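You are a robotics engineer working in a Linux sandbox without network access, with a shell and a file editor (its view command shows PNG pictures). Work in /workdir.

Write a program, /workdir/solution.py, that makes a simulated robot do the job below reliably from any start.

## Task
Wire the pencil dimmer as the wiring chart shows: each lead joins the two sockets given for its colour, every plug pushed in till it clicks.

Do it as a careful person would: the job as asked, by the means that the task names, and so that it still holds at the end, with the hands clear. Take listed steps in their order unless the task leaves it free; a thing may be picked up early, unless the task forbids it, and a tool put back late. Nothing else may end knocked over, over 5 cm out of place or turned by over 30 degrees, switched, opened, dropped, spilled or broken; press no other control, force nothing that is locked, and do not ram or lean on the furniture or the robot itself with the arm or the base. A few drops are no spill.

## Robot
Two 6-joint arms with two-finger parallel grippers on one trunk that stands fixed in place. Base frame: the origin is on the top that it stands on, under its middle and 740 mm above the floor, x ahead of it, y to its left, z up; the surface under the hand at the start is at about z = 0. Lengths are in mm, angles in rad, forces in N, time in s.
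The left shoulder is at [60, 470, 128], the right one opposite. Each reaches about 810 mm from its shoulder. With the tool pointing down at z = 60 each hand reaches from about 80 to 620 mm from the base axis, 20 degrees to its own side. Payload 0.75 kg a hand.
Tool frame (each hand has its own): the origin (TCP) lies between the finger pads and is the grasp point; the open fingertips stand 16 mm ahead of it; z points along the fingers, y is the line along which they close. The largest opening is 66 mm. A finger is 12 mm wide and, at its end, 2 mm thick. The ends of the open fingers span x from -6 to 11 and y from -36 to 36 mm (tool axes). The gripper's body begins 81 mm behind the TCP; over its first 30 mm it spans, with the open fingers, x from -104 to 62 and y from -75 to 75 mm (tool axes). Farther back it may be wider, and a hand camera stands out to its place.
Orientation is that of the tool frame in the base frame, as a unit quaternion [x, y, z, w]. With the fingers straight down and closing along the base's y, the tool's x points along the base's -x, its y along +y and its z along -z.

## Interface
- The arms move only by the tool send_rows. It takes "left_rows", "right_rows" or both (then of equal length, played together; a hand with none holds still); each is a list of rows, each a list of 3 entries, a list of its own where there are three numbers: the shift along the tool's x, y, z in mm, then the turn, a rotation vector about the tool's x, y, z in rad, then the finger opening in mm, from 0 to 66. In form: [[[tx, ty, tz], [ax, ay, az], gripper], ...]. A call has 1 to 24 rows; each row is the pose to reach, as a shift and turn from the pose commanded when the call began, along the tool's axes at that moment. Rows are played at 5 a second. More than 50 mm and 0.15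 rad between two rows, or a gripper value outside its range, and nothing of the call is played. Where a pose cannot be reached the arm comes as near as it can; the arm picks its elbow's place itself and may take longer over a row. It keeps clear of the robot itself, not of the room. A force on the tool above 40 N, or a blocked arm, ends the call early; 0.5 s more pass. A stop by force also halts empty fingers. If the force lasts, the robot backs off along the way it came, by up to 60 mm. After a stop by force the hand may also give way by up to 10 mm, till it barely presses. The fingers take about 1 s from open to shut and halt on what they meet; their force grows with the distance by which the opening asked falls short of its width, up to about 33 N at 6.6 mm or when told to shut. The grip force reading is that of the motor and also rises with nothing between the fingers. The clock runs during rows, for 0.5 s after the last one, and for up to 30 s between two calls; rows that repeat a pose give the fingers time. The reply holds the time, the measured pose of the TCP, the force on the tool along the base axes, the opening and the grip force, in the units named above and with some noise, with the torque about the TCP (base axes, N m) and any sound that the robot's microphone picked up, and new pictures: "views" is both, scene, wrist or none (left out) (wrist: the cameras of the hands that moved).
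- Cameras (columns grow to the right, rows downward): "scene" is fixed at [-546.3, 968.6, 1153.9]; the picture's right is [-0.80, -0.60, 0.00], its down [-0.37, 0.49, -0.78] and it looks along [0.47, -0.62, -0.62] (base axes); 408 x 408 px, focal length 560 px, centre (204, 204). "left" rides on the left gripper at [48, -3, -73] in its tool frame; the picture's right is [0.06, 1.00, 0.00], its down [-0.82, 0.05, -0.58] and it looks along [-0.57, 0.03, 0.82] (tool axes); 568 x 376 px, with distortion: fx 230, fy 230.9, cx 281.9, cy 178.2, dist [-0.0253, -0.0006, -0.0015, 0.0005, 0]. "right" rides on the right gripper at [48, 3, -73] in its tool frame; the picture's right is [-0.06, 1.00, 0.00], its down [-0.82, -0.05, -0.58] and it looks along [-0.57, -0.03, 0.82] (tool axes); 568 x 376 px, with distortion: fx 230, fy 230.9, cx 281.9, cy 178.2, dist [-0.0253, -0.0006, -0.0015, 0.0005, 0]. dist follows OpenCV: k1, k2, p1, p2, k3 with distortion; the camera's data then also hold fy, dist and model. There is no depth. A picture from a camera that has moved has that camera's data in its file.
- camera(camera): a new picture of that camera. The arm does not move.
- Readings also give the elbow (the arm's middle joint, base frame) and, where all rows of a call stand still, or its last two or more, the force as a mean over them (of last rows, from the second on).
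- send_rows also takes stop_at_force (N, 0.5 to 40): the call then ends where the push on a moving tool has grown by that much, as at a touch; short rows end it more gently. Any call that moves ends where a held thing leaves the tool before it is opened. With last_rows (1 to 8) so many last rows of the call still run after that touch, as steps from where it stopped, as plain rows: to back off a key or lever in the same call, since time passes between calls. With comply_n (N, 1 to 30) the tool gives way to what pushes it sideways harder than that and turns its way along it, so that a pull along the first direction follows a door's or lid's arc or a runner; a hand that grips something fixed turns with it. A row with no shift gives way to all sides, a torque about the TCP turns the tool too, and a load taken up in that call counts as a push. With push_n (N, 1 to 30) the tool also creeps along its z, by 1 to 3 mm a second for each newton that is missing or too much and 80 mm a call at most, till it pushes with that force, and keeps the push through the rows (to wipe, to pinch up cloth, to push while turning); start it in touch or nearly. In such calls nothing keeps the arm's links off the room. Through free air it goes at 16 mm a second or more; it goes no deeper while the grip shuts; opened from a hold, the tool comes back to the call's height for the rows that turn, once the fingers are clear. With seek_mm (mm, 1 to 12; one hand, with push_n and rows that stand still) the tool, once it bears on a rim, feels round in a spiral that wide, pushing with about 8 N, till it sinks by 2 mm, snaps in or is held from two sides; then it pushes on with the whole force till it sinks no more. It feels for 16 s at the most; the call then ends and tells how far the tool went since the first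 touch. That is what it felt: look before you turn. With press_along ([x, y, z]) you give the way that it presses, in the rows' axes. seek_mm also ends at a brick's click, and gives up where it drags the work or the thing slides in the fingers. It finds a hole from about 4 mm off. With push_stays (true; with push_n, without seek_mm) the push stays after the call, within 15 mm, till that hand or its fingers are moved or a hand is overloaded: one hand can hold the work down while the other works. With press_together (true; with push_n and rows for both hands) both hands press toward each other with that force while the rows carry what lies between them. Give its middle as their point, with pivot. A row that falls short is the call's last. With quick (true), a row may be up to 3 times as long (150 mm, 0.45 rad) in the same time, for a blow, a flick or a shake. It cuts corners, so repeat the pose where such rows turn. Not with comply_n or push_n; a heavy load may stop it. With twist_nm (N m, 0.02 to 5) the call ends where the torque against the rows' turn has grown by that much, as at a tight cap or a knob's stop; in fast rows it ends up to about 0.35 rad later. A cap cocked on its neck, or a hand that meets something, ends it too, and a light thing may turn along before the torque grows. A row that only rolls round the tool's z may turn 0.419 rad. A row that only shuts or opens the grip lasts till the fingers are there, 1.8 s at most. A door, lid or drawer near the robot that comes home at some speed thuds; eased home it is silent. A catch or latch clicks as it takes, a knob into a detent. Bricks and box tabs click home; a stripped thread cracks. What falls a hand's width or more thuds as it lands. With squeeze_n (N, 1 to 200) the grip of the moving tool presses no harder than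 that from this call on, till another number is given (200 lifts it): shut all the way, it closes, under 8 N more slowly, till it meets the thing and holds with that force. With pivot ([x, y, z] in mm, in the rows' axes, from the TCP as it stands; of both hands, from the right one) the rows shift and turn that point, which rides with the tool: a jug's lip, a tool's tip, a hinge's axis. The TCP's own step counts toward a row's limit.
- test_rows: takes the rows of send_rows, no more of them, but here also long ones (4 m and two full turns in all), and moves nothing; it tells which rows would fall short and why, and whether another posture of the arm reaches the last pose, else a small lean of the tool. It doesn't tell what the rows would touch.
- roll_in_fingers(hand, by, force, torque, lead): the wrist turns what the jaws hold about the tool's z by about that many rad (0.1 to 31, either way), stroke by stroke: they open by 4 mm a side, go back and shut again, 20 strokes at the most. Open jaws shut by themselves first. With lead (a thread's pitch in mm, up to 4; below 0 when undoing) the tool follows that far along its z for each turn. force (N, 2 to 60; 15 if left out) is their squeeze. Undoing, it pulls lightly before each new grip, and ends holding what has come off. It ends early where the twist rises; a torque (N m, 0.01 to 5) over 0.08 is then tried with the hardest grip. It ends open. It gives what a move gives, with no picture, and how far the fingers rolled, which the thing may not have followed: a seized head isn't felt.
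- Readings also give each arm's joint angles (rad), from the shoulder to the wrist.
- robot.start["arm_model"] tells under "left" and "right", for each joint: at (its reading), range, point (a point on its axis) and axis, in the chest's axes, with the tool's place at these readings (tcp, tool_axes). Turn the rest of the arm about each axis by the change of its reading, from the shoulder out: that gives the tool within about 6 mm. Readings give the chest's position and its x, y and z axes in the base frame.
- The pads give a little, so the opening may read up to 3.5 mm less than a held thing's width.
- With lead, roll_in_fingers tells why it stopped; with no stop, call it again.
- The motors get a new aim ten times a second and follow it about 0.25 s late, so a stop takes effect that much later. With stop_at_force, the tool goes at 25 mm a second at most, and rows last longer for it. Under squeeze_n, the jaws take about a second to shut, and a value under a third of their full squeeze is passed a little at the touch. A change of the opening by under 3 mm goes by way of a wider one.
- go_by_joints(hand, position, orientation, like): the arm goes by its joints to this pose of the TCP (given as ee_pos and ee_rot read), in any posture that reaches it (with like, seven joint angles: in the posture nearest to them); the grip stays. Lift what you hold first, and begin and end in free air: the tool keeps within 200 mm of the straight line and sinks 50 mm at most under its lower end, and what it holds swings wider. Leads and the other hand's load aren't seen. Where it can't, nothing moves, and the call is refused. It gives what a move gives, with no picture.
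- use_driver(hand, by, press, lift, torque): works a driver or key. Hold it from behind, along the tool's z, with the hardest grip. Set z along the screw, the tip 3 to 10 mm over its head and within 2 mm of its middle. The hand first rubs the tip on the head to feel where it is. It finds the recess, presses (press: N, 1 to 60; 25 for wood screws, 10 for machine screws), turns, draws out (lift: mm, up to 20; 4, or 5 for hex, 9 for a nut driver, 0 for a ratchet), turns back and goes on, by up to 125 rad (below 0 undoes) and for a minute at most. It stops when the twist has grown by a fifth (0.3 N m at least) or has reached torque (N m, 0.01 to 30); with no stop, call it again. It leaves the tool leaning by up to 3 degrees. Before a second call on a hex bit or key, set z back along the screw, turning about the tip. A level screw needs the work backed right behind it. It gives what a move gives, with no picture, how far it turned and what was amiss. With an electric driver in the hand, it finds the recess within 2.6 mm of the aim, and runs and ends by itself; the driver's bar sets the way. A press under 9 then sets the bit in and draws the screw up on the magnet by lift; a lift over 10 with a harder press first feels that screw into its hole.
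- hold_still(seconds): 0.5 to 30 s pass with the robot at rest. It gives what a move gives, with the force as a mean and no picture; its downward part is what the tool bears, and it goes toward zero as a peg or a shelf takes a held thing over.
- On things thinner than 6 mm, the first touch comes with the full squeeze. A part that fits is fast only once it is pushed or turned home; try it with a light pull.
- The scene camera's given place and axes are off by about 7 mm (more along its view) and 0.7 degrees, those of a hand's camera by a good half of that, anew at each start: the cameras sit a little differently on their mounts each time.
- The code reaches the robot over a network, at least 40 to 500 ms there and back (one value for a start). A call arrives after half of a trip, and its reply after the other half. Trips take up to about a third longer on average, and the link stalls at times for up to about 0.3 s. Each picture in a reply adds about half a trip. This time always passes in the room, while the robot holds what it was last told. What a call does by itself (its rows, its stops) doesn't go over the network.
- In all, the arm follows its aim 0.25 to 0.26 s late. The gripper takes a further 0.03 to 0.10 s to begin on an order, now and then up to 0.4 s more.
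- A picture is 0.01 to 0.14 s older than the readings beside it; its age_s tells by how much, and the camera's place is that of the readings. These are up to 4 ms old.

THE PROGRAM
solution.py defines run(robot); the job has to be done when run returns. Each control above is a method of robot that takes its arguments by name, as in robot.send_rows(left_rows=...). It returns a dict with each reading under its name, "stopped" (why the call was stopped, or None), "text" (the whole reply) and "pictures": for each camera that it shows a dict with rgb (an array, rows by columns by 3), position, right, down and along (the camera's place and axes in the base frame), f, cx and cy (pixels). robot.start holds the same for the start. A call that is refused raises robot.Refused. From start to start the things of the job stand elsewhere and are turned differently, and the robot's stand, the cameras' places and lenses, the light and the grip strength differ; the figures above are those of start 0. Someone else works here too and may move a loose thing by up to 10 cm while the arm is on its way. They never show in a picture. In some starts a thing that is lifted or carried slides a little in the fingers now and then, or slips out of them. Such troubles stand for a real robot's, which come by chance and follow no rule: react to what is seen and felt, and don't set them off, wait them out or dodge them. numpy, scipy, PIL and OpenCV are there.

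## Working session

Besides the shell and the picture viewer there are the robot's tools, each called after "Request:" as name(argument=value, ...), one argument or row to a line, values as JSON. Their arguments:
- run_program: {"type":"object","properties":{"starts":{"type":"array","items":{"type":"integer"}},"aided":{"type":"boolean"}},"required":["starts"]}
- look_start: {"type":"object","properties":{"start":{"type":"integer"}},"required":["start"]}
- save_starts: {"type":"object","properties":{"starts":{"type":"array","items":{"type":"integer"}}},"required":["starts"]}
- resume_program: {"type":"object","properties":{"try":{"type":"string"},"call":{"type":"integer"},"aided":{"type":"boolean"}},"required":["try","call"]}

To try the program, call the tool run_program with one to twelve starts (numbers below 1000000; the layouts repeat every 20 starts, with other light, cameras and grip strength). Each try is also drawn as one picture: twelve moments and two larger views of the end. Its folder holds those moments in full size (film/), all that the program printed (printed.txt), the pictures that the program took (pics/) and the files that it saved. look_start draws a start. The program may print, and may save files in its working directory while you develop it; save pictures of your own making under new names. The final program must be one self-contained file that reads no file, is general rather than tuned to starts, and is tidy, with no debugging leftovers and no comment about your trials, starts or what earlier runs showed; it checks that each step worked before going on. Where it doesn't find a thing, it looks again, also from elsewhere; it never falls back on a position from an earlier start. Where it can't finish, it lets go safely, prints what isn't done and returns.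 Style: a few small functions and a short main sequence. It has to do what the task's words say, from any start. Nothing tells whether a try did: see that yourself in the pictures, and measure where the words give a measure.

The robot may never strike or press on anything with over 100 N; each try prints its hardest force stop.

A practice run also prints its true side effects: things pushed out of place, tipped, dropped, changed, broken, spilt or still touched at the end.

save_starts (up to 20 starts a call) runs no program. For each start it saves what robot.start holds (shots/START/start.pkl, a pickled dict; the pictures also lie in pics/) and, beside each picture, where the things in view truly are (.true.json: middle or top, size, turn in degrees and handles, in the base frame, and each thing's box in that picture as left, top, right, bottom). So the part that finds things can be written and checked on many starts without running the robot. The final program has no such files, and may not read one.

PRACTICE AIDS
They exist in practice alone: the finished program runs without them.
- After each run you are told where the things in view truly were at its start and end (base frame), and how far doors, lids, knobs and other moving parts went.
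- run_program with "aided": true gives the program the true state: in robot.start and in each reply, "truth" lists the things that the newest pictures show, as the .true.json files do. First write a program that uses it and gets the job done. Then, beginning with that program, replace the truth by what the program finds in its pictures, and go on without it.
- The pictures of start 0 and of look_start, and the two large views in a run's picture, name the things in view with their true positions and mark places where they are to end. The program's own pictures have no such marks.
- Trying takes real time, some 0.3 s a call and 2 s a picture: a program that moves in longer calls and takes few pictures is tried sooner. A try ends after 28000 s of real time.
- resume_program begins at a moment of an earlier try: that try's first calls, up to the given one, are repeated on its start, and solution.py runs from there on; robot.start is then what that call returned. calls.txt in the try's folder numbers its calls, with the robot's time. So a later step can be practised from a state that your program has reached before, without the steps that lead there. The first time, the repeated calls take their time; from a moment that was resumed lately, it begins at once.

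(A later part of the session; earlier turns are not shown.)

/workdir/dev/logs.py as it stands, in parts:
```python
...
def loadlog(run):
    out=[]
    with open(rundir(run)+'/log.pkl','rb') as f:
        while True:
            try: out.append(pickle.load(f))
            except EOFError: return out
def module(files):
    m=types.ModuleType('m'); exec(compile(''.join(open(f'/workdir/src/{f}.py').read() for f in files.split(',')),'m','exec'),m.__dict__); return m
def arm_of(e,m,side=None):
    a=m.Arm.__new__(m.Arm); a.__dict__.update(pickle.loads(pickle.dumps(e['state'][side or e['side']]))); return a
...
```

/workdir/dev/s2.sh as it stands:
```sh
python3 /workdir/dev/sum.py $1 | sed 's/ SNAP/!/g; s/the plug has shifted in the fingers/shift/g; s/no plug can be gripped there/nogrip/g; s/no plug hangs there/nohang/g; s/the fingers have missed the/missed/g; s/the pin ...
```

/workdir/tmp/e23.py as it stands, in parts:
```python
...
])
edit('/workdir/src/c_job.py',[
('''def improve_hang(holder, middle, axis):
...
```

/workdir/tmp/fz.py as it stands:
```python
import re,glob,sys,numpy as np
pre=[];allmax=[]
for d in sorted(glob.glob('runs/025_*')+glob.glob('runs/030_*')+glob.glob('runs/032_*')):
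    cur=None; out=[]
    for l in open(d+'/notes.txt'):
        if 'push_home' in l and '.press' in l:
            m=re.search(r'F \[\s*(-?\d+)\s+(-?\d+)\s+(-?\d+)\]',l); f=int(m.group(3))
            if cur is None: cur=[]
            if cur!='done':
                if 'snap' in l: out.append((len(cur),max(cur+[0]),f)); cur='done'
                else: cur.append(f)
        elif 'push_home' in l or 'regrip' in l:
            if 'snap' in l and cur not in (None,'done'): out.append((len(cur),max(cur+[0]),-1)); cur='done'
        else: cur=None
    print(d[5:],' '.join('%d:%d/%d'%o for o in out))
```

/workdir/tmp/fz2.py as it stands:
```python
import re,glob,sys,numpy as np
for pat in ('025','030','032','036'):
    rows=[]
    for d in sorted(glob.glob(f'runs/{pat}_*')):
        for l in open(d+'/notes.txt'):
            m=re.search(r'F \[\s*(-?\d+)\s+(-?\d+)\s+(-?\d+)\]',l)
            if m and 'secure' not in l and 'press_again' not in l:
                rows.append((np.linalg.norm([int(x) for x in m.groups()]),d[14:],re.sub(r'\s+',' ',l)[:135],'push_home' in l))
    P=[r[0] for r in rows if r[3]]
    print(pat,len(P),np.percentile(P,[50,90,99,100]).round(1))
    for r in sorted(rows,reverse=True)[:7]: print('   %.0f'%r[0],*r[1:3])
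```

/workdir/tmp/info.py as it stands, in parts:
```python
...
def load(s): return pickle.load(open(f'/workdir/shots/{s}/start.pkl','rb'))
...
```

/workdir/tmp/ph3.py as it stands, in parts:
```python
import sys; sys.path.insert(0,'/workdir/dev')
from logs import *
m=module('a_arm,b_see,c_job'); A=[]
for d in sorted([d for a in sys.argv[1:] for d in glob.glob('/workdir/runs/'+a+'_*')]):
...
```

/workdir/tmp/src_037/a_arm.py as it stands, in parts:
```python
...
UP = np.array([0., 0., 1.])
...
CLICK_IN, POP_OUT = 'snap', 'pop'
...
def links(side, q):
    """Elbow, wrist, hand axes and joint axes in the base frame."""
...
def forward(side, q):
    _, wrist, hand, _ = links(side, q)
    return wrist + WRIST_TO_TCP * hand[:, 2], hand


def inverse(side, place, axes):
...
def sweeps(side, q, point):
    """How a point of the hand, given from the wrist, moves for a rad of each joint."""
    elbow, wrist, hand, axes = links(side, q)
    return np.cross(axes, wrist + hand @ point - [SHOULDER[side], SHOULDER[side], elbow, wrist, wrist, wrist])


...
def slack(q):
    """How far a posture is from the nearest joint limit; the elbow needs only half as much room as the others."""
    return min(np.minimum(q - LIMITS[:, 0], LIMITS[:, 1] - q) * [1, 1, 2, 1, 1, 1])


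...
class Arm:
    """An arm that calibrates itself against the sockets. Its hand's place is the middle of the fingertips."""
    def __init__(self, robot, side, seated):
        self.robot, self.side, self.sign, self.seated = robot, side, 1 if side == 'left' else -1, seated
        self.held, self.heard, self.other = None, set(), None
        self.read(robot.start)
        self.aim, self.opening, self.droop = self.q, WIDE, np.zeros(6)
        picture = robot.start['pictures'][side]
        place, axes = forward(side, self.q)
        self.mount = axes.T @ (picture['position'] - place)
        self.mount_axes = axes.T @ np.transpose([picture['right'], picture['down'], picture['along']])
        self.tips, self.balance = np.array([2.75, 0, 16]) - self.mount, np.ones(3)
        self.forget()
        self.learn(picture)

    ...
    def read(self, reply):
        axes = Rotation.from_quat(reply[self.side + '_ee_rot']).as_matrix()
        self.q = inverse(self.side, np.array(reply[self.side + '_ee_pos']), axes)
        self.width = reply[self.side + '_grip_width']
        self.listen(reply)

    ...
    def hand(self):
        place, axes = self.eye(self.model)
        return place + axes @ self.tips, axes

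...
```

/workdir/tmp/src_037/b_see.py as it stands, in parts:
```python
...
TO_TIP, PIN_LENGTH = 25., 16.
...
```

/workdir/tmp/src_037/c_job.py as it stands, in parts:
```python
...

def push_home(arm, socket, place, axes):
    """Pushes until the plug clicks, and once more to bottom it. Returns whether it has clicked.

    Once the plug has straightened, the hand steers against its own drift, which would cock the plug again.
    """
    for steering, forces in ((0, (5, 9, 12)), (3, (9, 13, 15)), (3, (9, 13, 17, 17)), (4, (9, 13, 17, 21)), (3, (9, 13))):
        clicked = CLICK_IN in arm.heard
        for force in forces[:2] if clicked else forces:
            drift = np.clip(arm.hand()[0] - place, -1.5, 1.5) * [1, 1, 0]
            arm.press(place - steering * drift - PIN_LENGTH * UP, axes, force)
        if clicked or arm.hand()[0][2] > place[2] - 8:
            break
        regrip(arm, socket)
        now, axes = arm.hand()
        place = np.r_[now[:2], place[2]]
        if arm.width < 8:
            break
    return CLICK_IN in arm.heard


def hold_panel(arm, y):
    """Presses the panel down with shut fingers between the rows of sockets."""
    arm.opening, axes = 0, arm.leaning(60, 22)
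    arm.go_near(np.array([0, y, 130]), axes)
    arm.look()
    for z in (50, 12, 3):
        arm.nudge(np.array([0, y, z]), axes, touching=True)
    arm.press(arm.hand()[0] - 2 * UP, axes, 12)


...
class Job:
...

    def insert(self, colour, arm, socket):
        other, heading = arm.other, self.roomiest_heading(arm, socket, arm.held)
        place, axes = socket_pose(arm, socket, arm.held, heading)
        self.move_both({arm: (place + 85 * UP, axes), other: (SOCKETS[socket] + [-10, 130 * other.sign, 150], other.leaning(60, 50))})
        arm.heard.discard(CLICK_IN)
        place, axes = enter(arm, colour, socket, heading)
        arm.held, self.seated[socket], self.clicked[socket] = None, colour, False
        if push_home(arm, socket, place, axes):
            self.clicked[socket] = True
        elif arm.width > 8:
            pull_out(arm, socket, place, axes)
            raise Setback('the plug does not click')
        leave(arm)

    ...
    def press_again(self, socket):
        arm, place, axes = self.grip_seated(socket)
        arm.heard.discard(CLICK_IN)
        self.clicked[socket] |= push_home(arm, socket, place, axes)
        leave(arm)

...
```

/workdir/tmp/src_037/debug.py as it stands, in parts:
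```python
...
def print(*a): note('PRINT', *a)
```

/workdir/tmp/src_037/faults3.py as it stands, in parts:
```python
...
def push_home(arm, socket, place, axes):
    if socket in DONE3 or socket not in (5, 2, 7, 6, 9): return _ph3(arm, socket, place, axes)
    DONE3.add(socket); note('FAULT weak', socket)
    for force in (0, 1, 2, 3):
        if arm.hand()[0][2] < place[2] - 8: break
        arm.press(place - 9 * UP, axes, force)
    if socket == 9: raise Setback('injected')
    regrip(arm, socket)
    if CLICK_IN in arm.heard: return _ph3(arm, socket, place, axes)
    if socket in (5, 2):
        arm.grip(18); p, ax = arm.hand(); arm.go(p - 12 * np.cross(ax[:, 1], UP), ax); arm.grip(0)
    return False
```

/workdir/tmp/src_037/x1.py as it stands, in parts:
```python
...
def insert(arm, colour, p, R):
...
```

View /workdir/tmp/v.png

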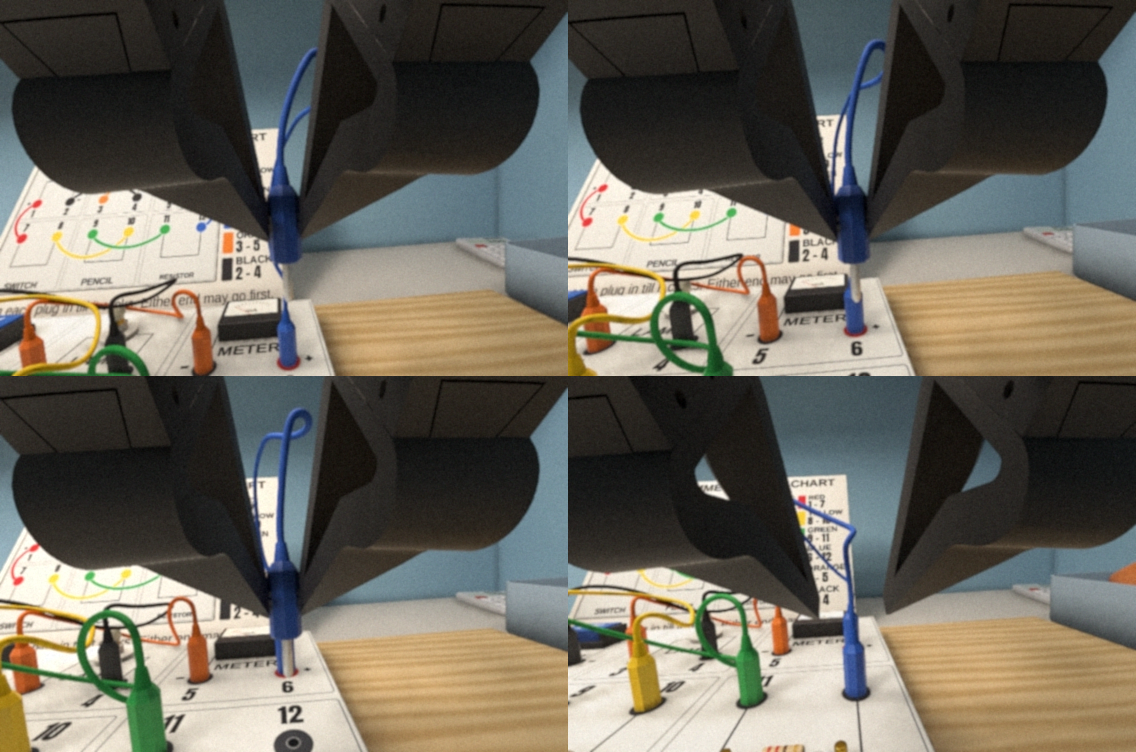

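```bash
cd /workdir && cat > tmp/q511.py <<'E'
import sys,json; sys.path.insert(0,'/workdir/dev')
from logs import *
np.set_printoptions(precision=2,suppress=True,linewidth=160)
m=module('a_arm,b_see,c_job')
L=loadlog('36:411'); a=arm_of(L[5],m,'right')
def J(side,q):
    _,_,_,ax=m.links(side,q); return np.r_[m.sweeps(side,q,[0,0,m.WRIST_TO_TCP]).T/1000, ax.T]
def rep(name,q):
    Ji=np.linalg.inv(J('right',q).T)[:3]
    print(name,'q',q,'slack %.2f'%m.slack(q),'N per Nm',np.linalg.norm(Ji,axis=0))
p=json.load(open('runs/037_start511/pics/579_right.json'))
axes=np.transpose([p['right'],p['down'],p['along']])@a.mount_axes.T
pl=np.array(p['position'])-axes@a.mount
print(pl,axes[:,2])
for dz in (0,-40): rep('511',m.inverse('right',pl+[0,0,dz],axes))
for run,n in (('36:411',567),('36:406',562),('30:211',540)):
    e=[e for e in loadlog(run) if e['n']==n][0]; q=e['state']['right']['q']; rep(run,q); print(m.forward('right',q)[0],m.forward('right',q)[1][:,2])
E
python3 tmp/q511.py
```

```text
[ 300.   -296.1   108.82] [ 0.79 -0.01 -0.61]
511 q [ 1.13 -0.29  2.6  -1.26  0.86  2.05] slack 0.37 N per Nm [5.17 4.85 3.54 4.75 3.95 6.41]
511 q [ 1.13 -0.14  2.65 -1.44  0.81  2.32] slack 0.25 N per Nm [5.17 5.17 3.51 6.24 3.1  7.22]
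36:411 q [ 1.12 -0.12  2.66 -1.49  0.79  2.35] slack 0.24 N per Nm [5.18 5.22 3.5  6.65 2.93 7.48]
[ 301.3 -293.9   62.2] [ 0.79  0.01 -0.61]
36:406 q [ 0.09 -0.09  2.64  1.38  0.85 -2.42] slack 0.28 N per Nm [5.   5.08 3.52 5.81 2.92 6.83]
[ 296.9 -300.5   58.7] [ 0.19  0.76 -0.63]
30:211 q [ 0.12 -0.09  2.62  1.42  0.84 -2.33] slack 0.31 N per Nm [4.9  4.99 3.52 5.8  2.86 6.78]
[ 302.4 -293.8   62.6] [ 0.2   0.76 -0.61]
```

```bash
cd /workdir && python3 - <<'E'
p='src/c_job.py'; s=open(p).read()
def rep(a,b):
    global s
    assert s.count(a)==1,a
    s=s.replace(a,b)
a=s.index('def push_home'); b=s.index('def hold_panel')
s=s[:a]+'''def push_home(arm, socket, place, axes):
    """Pushes until the plug clicks, and once more to bottom it.

    With a plug that has stuck, the hand steers against its own drift, which would cock the plug again.
    """
    for steering, forces in ((0, (5, 9, 12)), (3, (7, 11, 14)), (3, (9, 13, 17, 17)), (4, (9, 13, 17, 21)), (0, (9, 13))):
        bottoming = CLICK_IN in arm.heard
        for force in (9, 13) if bottoming else forces:
            drift = np.clip(arm.hand()[0] - place, -1.5, 1.5) * [1, 1, 0] * (CLICK_IN not in arm.heard)
            arm.press(place - steering * drift - PIN_LENGTH * UP, axes, min(force, 13) if CLICK_IN in arm.heard else force)
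        depth = place[2] - arm.hand()[0][2]
        if bottoming or depth < PIN_LENGTH / 2:
            return
        regrip(arm, socket)
        if arm.width < 8:
            return
        place, axes = arm.hand()
        place = place + min(depth, PIN_LENGTH) * UP


'''+s[b:]
rep('''    def insert(self, colour, arm, socket):
''','''    def seat(self, arm, socket, place, axes):
        """Pushes a plug home and notes its click, even if a setback follows."""
        try:
            push_home(arm, socket, place, axes)
        finally:
            self.clicked[socket] |= CLICK_IN in arm.heard

    def insert(self, colour, arm, socket):
''')
rep('''        if push_home(arm, socket, place, axes):
            self.clicked[socket] = True
        elif arm.width > 8:
''','''        self.seat(arm, socket, place, axes)
        if not self.clicked[socket] and arm.width > 8:
''')
rep('''        self.clicked[socket] |= push_home(arm, socket, place, axes)
''','''        self.seat(arm, socket, place, axes)
''')
open(p,'w').write(s)
E
cat > src/faults4.py <<'E'

# the first round of pushes stops short, so that every plug is regripped before its click
_ph4, _press4, _rg4, WEAK = push_home, Arm.press, regrip, [False]
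def push_home(arm, socket, place, axes):
    WEAK[0] = CLICK_IN not in arm.heard
    try: _ph4(arm, socket, place, axes)
    finally: WEAK[0] = False
def regrip(arm, socket):
    WEAK[0] = False; _rg4(arm, socket)
def press(arm, place, axes, force):
    if not WEAK[0]: return _press4(arm, place, axes, force)
    for f in {5: (0, 1.5), 9: (3, 5), 12: (7, 9, 12)}[force]:
        if arm.hand()[0][2] > place[2] + 7.5: _press4(arm, place + 4 * UP, axes, f)
Arm.press = press
E
python3 dev/mk2.py a_arm,b_see,c_job,debug,faults4
```

```text
(no output)
```

Request:
run_program(
  starts=[511,404,505,519],
  aided=true,
)

```text
start 511: the program ran to its end; ended at 996 s after 738 calls; force stops 0; side effects: none; picture: runs/038_start511/film.png
truly, at the start (base frame, mm): red patch lead middle [237.0, 190.0, 15.0]; red banana plug middle [216.0, 97.0, 18.0], turned 178.0 degrees; red banana plug middle [258.0, 97.0, 18.0], turned 178.0 degrees; yellow patch lead middle [237.0, -479.0, 15.0]; yellow banana plug middle [216.0, -386.0, 18.0], turned 178.0 degrees; yellow banana plug middle [258.0, -386.0, 18.0], turned 178.0 degrees; green patch lead middle [335.0, 190.0, 15.0]; green banana plug middle [314.0, 97.0, 18.0], turned 178.0 degrees; green banana plug middle [356.0, 97.0, 18.0], turned 178.0 degrees; blue patch lead middle [335.0, -480.0, 15.0]; blue banana plug middle [314.0, -386.0, 18.0], turned 178.0 degrees; blue banana plug middle [356.0, -386.0, 18.0], turned 178.0 degrees; orange patch lead middle [433.0, 190.0, 15.0]; orange banana plug middle [412.0, 97.0, 18.0], turned 178.0 degrees; orange banana plug middle [454.0, 97.0, 18.0], turned 178.0 degrees; black patch lead middle [433.0, -479.0, 15.0]
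truly, at the end (base frame, mm): red patch lead middle [342.0, -25.0, 116.0]; red banana plug middle [366.0, 6.0, 46.0], turned 149.0 degrees; red banana plug middle [302.0, 5.0, 46.0], turned -143.0 degrees; yellow patch lead middle [343.0, -125.0, 85.0]; yellow banana plug middle [302.0, -55.0, 46.0], turned 144.0 degrees; yellow banana plug middle [303.0, -175.0, 46.0], turned 3.0 degrees; green patch lead middle [326.0, -181.0, 66.0]; green banana plug middle [302.0, -115.0, 46.0], turned 96.0 degrees; green banana plug middle [303.0, -235.0, 46.0], turned -21.0 degrees; blue patch lead middle [344.0, -267.0, 119.0]; blue banana plug middle [367.0, -294.0, 46.0], turned 22.0 degrees; blue banana plug middle [303.0, -295.0, 46.0], turned -41.0 degrees; orange patch lead middle [405.0, -172.0, 65.0]; orange banana plug middle [366.0, -114.0, 46.0], turned 148.0 degrees; orange banana plug middle [367.0, -234.0, 46.0], turned -18.0 degrees; black patch lead middle [392.0, -138.0, 79.0]

start 404: the program ran to its end; ended at 1158 s after 669 calls; force stops 0; side effects: none; picture: runs/038_start404/film.png
truly, at the start (base frame, mm): red patch lead middle [237.0, 240.0, 15.0]; red banana plug middle [216.0, 146.0, 18.0], turned 178.0 degrees; red banana plug middle [258.0, 146.0, 18.0], turned 178.0 degrees; yellow patch lead middle [237.0, -430.0, 15.0]; yellow banana plug middle [216.0, -336.0, 18.0], turned 178.0 degrees; yellow banana plug middle [258.0, -336.0, 18.0], turned 178.0 degrees; green patch lead middle [335.0, 240.0, 15.0]; green banana plug middle [314.0, 146.0, 18.0], turned 178.0 degrees; green banana plug middle [356.0, 146.0, 18.0], turned 178.0 degrees; blue patch lead middle [335.0, -430.0, 15.0]; blue banana plug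 middle [314.0, -336.0, 18.0], turned 178.0 degrees; blue banana plug middle [356.0, -336.0, 18.0], turned 178.0 degrees; orange patch lead middle [433.0, 240.0, 15.0]; orange banana plug middle [412.0, 146.0, 18.0], turned 178.0 degrees; orange banana plug middle [454.0, 146.0, 18.0], turned 178.0 degrees; black patch lead middle [433.0, -430.0, 15.0]
truly, at the end (base frame, mm): red patch lead middle [345.0, 21.0, 112.0]; red banana plug middle [368.0, 54.0, 46.0], turned 147.0 degrees; red banana plug middle [304.0, 54.0, 46.0], turned -160.0 degrees; yellow patch lead middle [346.0, -74.0, 85.0]; yellow banana plug middle [304.0, -5.0, 46.0], turned 148.0 degrees; yellow banana plug middle [303.0, -125.0, 46.0], turned 2.0 degrees; green patch lead middle [332.0, -125.0, 68.0]; green banana plug middle [303.0, -65.0, 46.0], turned 177.0 degrees; green banana plug middle [303.0, -185.0, 46.0], turned -14.0 degrees; blue patch lead middle [339.0, -223.0, 115.0]; blue banana plug middle [367.0, -246.0, 46.0], turned 25.0 degrees; blue banana plug middle [303.0, -245.0, 46.0], turned -118.0 degrees; orange patch lead middle [405.0, -121.0, 65.0]; orange banana plug middle [367.0, -66.0, 46.0], turned 150.0 degrees; orange banana plug middle [367.0, -186.0, 46.0], turned -14.0 degrees; black patch lead middle [401.0, -81.0, 73.0]

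start 505: the program ran to its end; ended at 974 s after 679 calls; force stops 0; side effects: none; picture: runs/038_start505/film.png
truly, at the start (base frame, mm): red patch lead middle [237.0, 290.0, 15.0]; red banana plug middle [216.0, 197.0, 18.0], turned 178.0 degrees; red banana plug middle [258.0, 197.0, 18.0], turned 178.0 degrees; yellow patch lead middle [237.0, -379.0, 15.0]; yellow banana plug middle [216.0, -286.0, 18.0], turned 178.0 degrees; yellow banana plug middle [258.0, -286.0, 18.0], turned 178.0 degrees; green patch lead middle [335.0, 290.0, 15.0]; green banana plug middle [314.0, 197.0, 18.0], turned 178.0 degrees; green banana plug middle [356.0, 197.0, 18.0], turned 178.0 degrees; blue patch lead middle [335.0, -380.0, 15.0]; blue banana plug middle [314.0, -286.0, 18.0], turned 178.0 degrees; blue banana plug middle [356.0, -286.0, 18.0], turned 178.0 degrees; orange patch lead middle [433.0, 290.0, 15.0]; orange banana plug middle [412.0, 197.0, 18.0], turned 178.0 degrees; orange banana plug middle [454.0, 197.0, 18.0], turned 178.0 degrees; black patch lead middle [433.0, -379.0, 15.0]
truly, at the end (base frame, mm): red patch lead middle [320.0, 125.0, 109.0]; red banana plug middle [302.0, 105.0, 46.0], turned -3.0 degrees; red banana plug middle [367.0, 106.0, 46.0], turned 149.0 degrees; yellow patch lead middle [331.0, -23.0, 66.0]; yellow banana plug middle [303.0, -75.0, 46.0], turned 144.0 degrees; yellow banana plug middle [303.0, 45.0, 46.0], turned -123.0 degrees; green patch lead middle [331.0, -74.0, 68.0]; green banana plug middle [303.0, -15.0, 46.0], turned 179.0 degrees; green banana plug middle [303.0, -135.0, 46.0], turned -12.0 degrees; blue patch lead middle [344.0, -167.0, 120.0]; blue banana plug middle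 [367.0, -195.0, 46.0], turned 27.0 degrees; blue banana plug middle [303.0, -195.0, 46.0], turned -60.0 degrees; orange patch lead middle [405.0, -71.0, 65.0]; orange banana plug middle [367.0, -14.0, 46.0], turned 148.0 degrees; orange banana plug middle [367.0, -134.0, 46.0], turned -12.0 degrees; black patch lead middle [403.0, -23.0, 68.0]

start 519: the program ran to its end; ended at 954 s after 676 calls; force stops 0; side effects: none; picture: runs/038_start519/film.png
truly, at the start (base frame, mm): red patch lead middle [237.0, 190.0, 15.0]; red banana plug middle [216.0, 97.0, 18.0], turned 178.0 degrees; red banana plug middle [258.0, 97.0, 18.0], turned 178.0 degrees; yellow patch lead middle [237.0, -479.0, 15.0]; yellow banana plug middle [258.0, -386.0, 18.0], turned 178.0 degrees; green patch lead middle [335.0, 190.0, 15.0]; green banana plug middle [314.0, 97.0, 18.0], turned 178.0 degrees; green banana plug middle [356.0, 97.0, 18.0], turned 178.0 degrees; blue patch lead middle [335.0, -480.0, 15.0]; blue banana plug middle [314.0, -386.0, 18.0], turned 178.0 degrees; blue banana plug middle [356.0, -386.0, 18.0], turned 178.0 degrees; orange patch lead middle [433.0, 190.0, 15.0]; orange banana plug middle [412.0, 97.0, 18.0], turned 178.0 degrees; orange banana plug middle [454.0, 97.0, 18.0], turned 178.0 degrees; black patch lead middle [433.0, -479.0, 15.0]; black banana plug middle [412.0, -386.0, 18.0], turned 178.0 degrees
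truly, at the end (base frame, mm): red patch lead middle [344.0, -25.0, 113.0]; red banana plug middle [366.0, 6.0, 46.0], turned 149.0 degrees; red banana plug middle [302.0, 6.0, 46.0], turned -124.0 degrees; yellow patch lead middle [345.0, -123.0, 85.0]; yellow banana plug middle [302.0, -54.0, 46.0], turned 145.0 degrees; yellow banana plug middle [303.0, -174.0, 46.0], turned 2.0 degrees; green patch lead middle [326.0, -182.0, 65.0]; green banana plug middle [302.0, -114.0, 46.0], turned 96.0 degrees; green banana plug middle [303.0, -234.0, 46.0], turned -21.0 degrees; blue patch lead middle [346.0, -266.0, 113.0]; blue banana plug middle [367.0, -294.0, 46.0], turned 20.0 degrees; blue banana plug middle [303.0, -294.0, 46.0], turned -59.0 degrees; orange patch lead middle [404.0, -172.0, 65.0]; orange banana plug middle [366.0, -114.0, 46.0], turned 149.0 degrees; orange banana plug middle [367.0, -234.0, 46.0], turned -18.0 degrees; black patch lead middle [403.0, -123.0, 67.0]
```

```bash
cd /workdir && bash dev/s2.sh 038; sed -i "s/for pat in ('025','030','032','036')/for pat in sys.argv[1:]/" tmp/fz2.py && python3 tmp/fz2.py 038 | head -4; sed -i "s/glob.glob('runs\/025_\*')+glob.glob('runs\/030_\*')+glob.glob('runs\/032_\*')/glob.glob('runs\/'+sys.argv[1]+'_*')/" tmp/fz.py; python3 tmp/fz.py 038; grep -c 'regrip.nudge' runs/038_*/notes.txt
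```

```text
038_start404 chart ok 
  PRINT Not wired: nothing 
038_start505 chart ok 
  PRINT Not wired: nothing 
038_start511 chart ok 
  PRINT Not wired: nothing 
038_start519 chart ok 
  PRINT Not wired: nothing 
038 363 [14.2 20.3 23.1 26.8]
   33 519 8 calibrate.go_near.go L 12.8 [ -0.8 150.5 94.4] lag [ 4 17 -13 -12 6 -2] F [-20 25 -9] w 66.1 
   33 519 2 calibrate.go_near.go L 2.8 [-44.1 157.5 155.1] lag [-2 13 -6 -8 -3 -3] F [-14 27 -13] w 66.1 
   32 511 2 calibrate.go_near.go L 2.6 [-43.3 146.5 153.3] lag [ 2 21 -27 -7 12 4] F [-16 25 -13] w 66.0 
038_start404 0:0/13 0:0/14 1:7/16 0:0/10 1:9/14 4:16/12 0:0/15 0:0/12 0:0/12 2:11/12 0:0/11 1:14/16
038_start505 0:0/15 2:13/12 1:6/9 0:0/9 0:0/12 3:13/14 1:10/11 0:0/12 2:9/13 2:12/12 0:0/10 1:12/14
038_start511 0:0/11 1:14/12 0:0/12 1:9/11 0:0/11 1:9/14 1:8/12 1:10/16 1:10/13 1:15/13 0:0/16 1:8/15
038_start519 0:0/16 0:0/12 0:0/11 2:10/10 0:0/16 1:9/13 0:0/13 1:12/18 1:10/11 1:12/12 0:0/15 0:0/10
runs/038_start404/notes.txt:13
runs/038_start505/notes.txt:12
runs/038_start511/notes.txt:12
runs/038_start519/notes.txt:12
```

```bash
cd /workdir && python3 - <<'E'
p='src/c_job.py'; s=open(p).read()
a='''            drift = np.clip(arm.hand()[0] - place, -1.5, 1.5) * [1, 1, 0] * (CLICK_IN not in arm.heard)
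            arm.press(place - steering * drift - PIN_LENGTH * UP, axes, min(force, 13) if CLICK_IN in arm.heard else force)
'''
b='''            if CLICK_IN in arm.heard:
                steering, force = 0, min(force, 13)
            drift = np.clip(arm.hand()[0] - place, -1.5, 1.5) * [1, 1, 0]
            arm.press(place - steering * drift - PIN_LENGTH * UP, axes, force)
'''
assert a in s; open(p,'w').write(s.replace(a,b))
E
python3 dev/mk2.py a_arm,b_see,c_job && cp solution.py tmp/final_v4.py && cp -r src tmp/src_039 && grep -cE 'truth|open\(|pickle|note\(|debug' solution.py; sed -n '/^def regrip/,/^def hold_panel/p' solution.py
```

```text
0
def regrip(arm, socket):
    """Lets go of a plug in its socket, so that it can straighten. One that has yet to click is then taken high up, well between the pads."""
    swing({arm: arm.q})
    arm.grip(18)
    if CLICK_IN not in arm.heard:
        place, axes = arm.hand()
        forth = np.cross(axes[:, 1], UP)
        arm.nudge(place + ((SOCKETS[socket] - place) @ forth + 4) * forth + (20 - place[2]) * UP, axes, touching=True)
    arm.grip(0)


def push_home(arm, socket, place, axes):
    """Pushes until the plug clicks, and once more to bottom it.

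    With a plug that has stuck, the hand steers against its own drift, which would cock the plug again.
    """
    for steering, forces in ((0, (5, 9, 12)), (3, (7, 11, 14)), (3, (9, 13, 17, 17)), (4, (9, 13, 17, 21)), (0, (9, 13))):
        bottoming = CLICK_IN in arm.heard
        for force in (9, 13) if bottoming else forces:
            if CLICK_IN in arm.heard:
                steering, force = 0, min(force, 13)
            drift = np.clip(arm.hand()[0] - place, -1.5, 1.5) * [1, 1, 0]
            arm.press(place - steering * drift - PIN_LENGTH * UP, axes, force)
        depth = place[2] - arm.hand()[0][2]
        if bottoming or depth < PIN_LENGTH / 2:
            return
        regrip(arm, socket)
        if arm.width < 8:
            return
        place, axes = arm.hand()
        place = place + min(depth, PIN_LENGTH) * UP


def hold_panel(arm, y):
```

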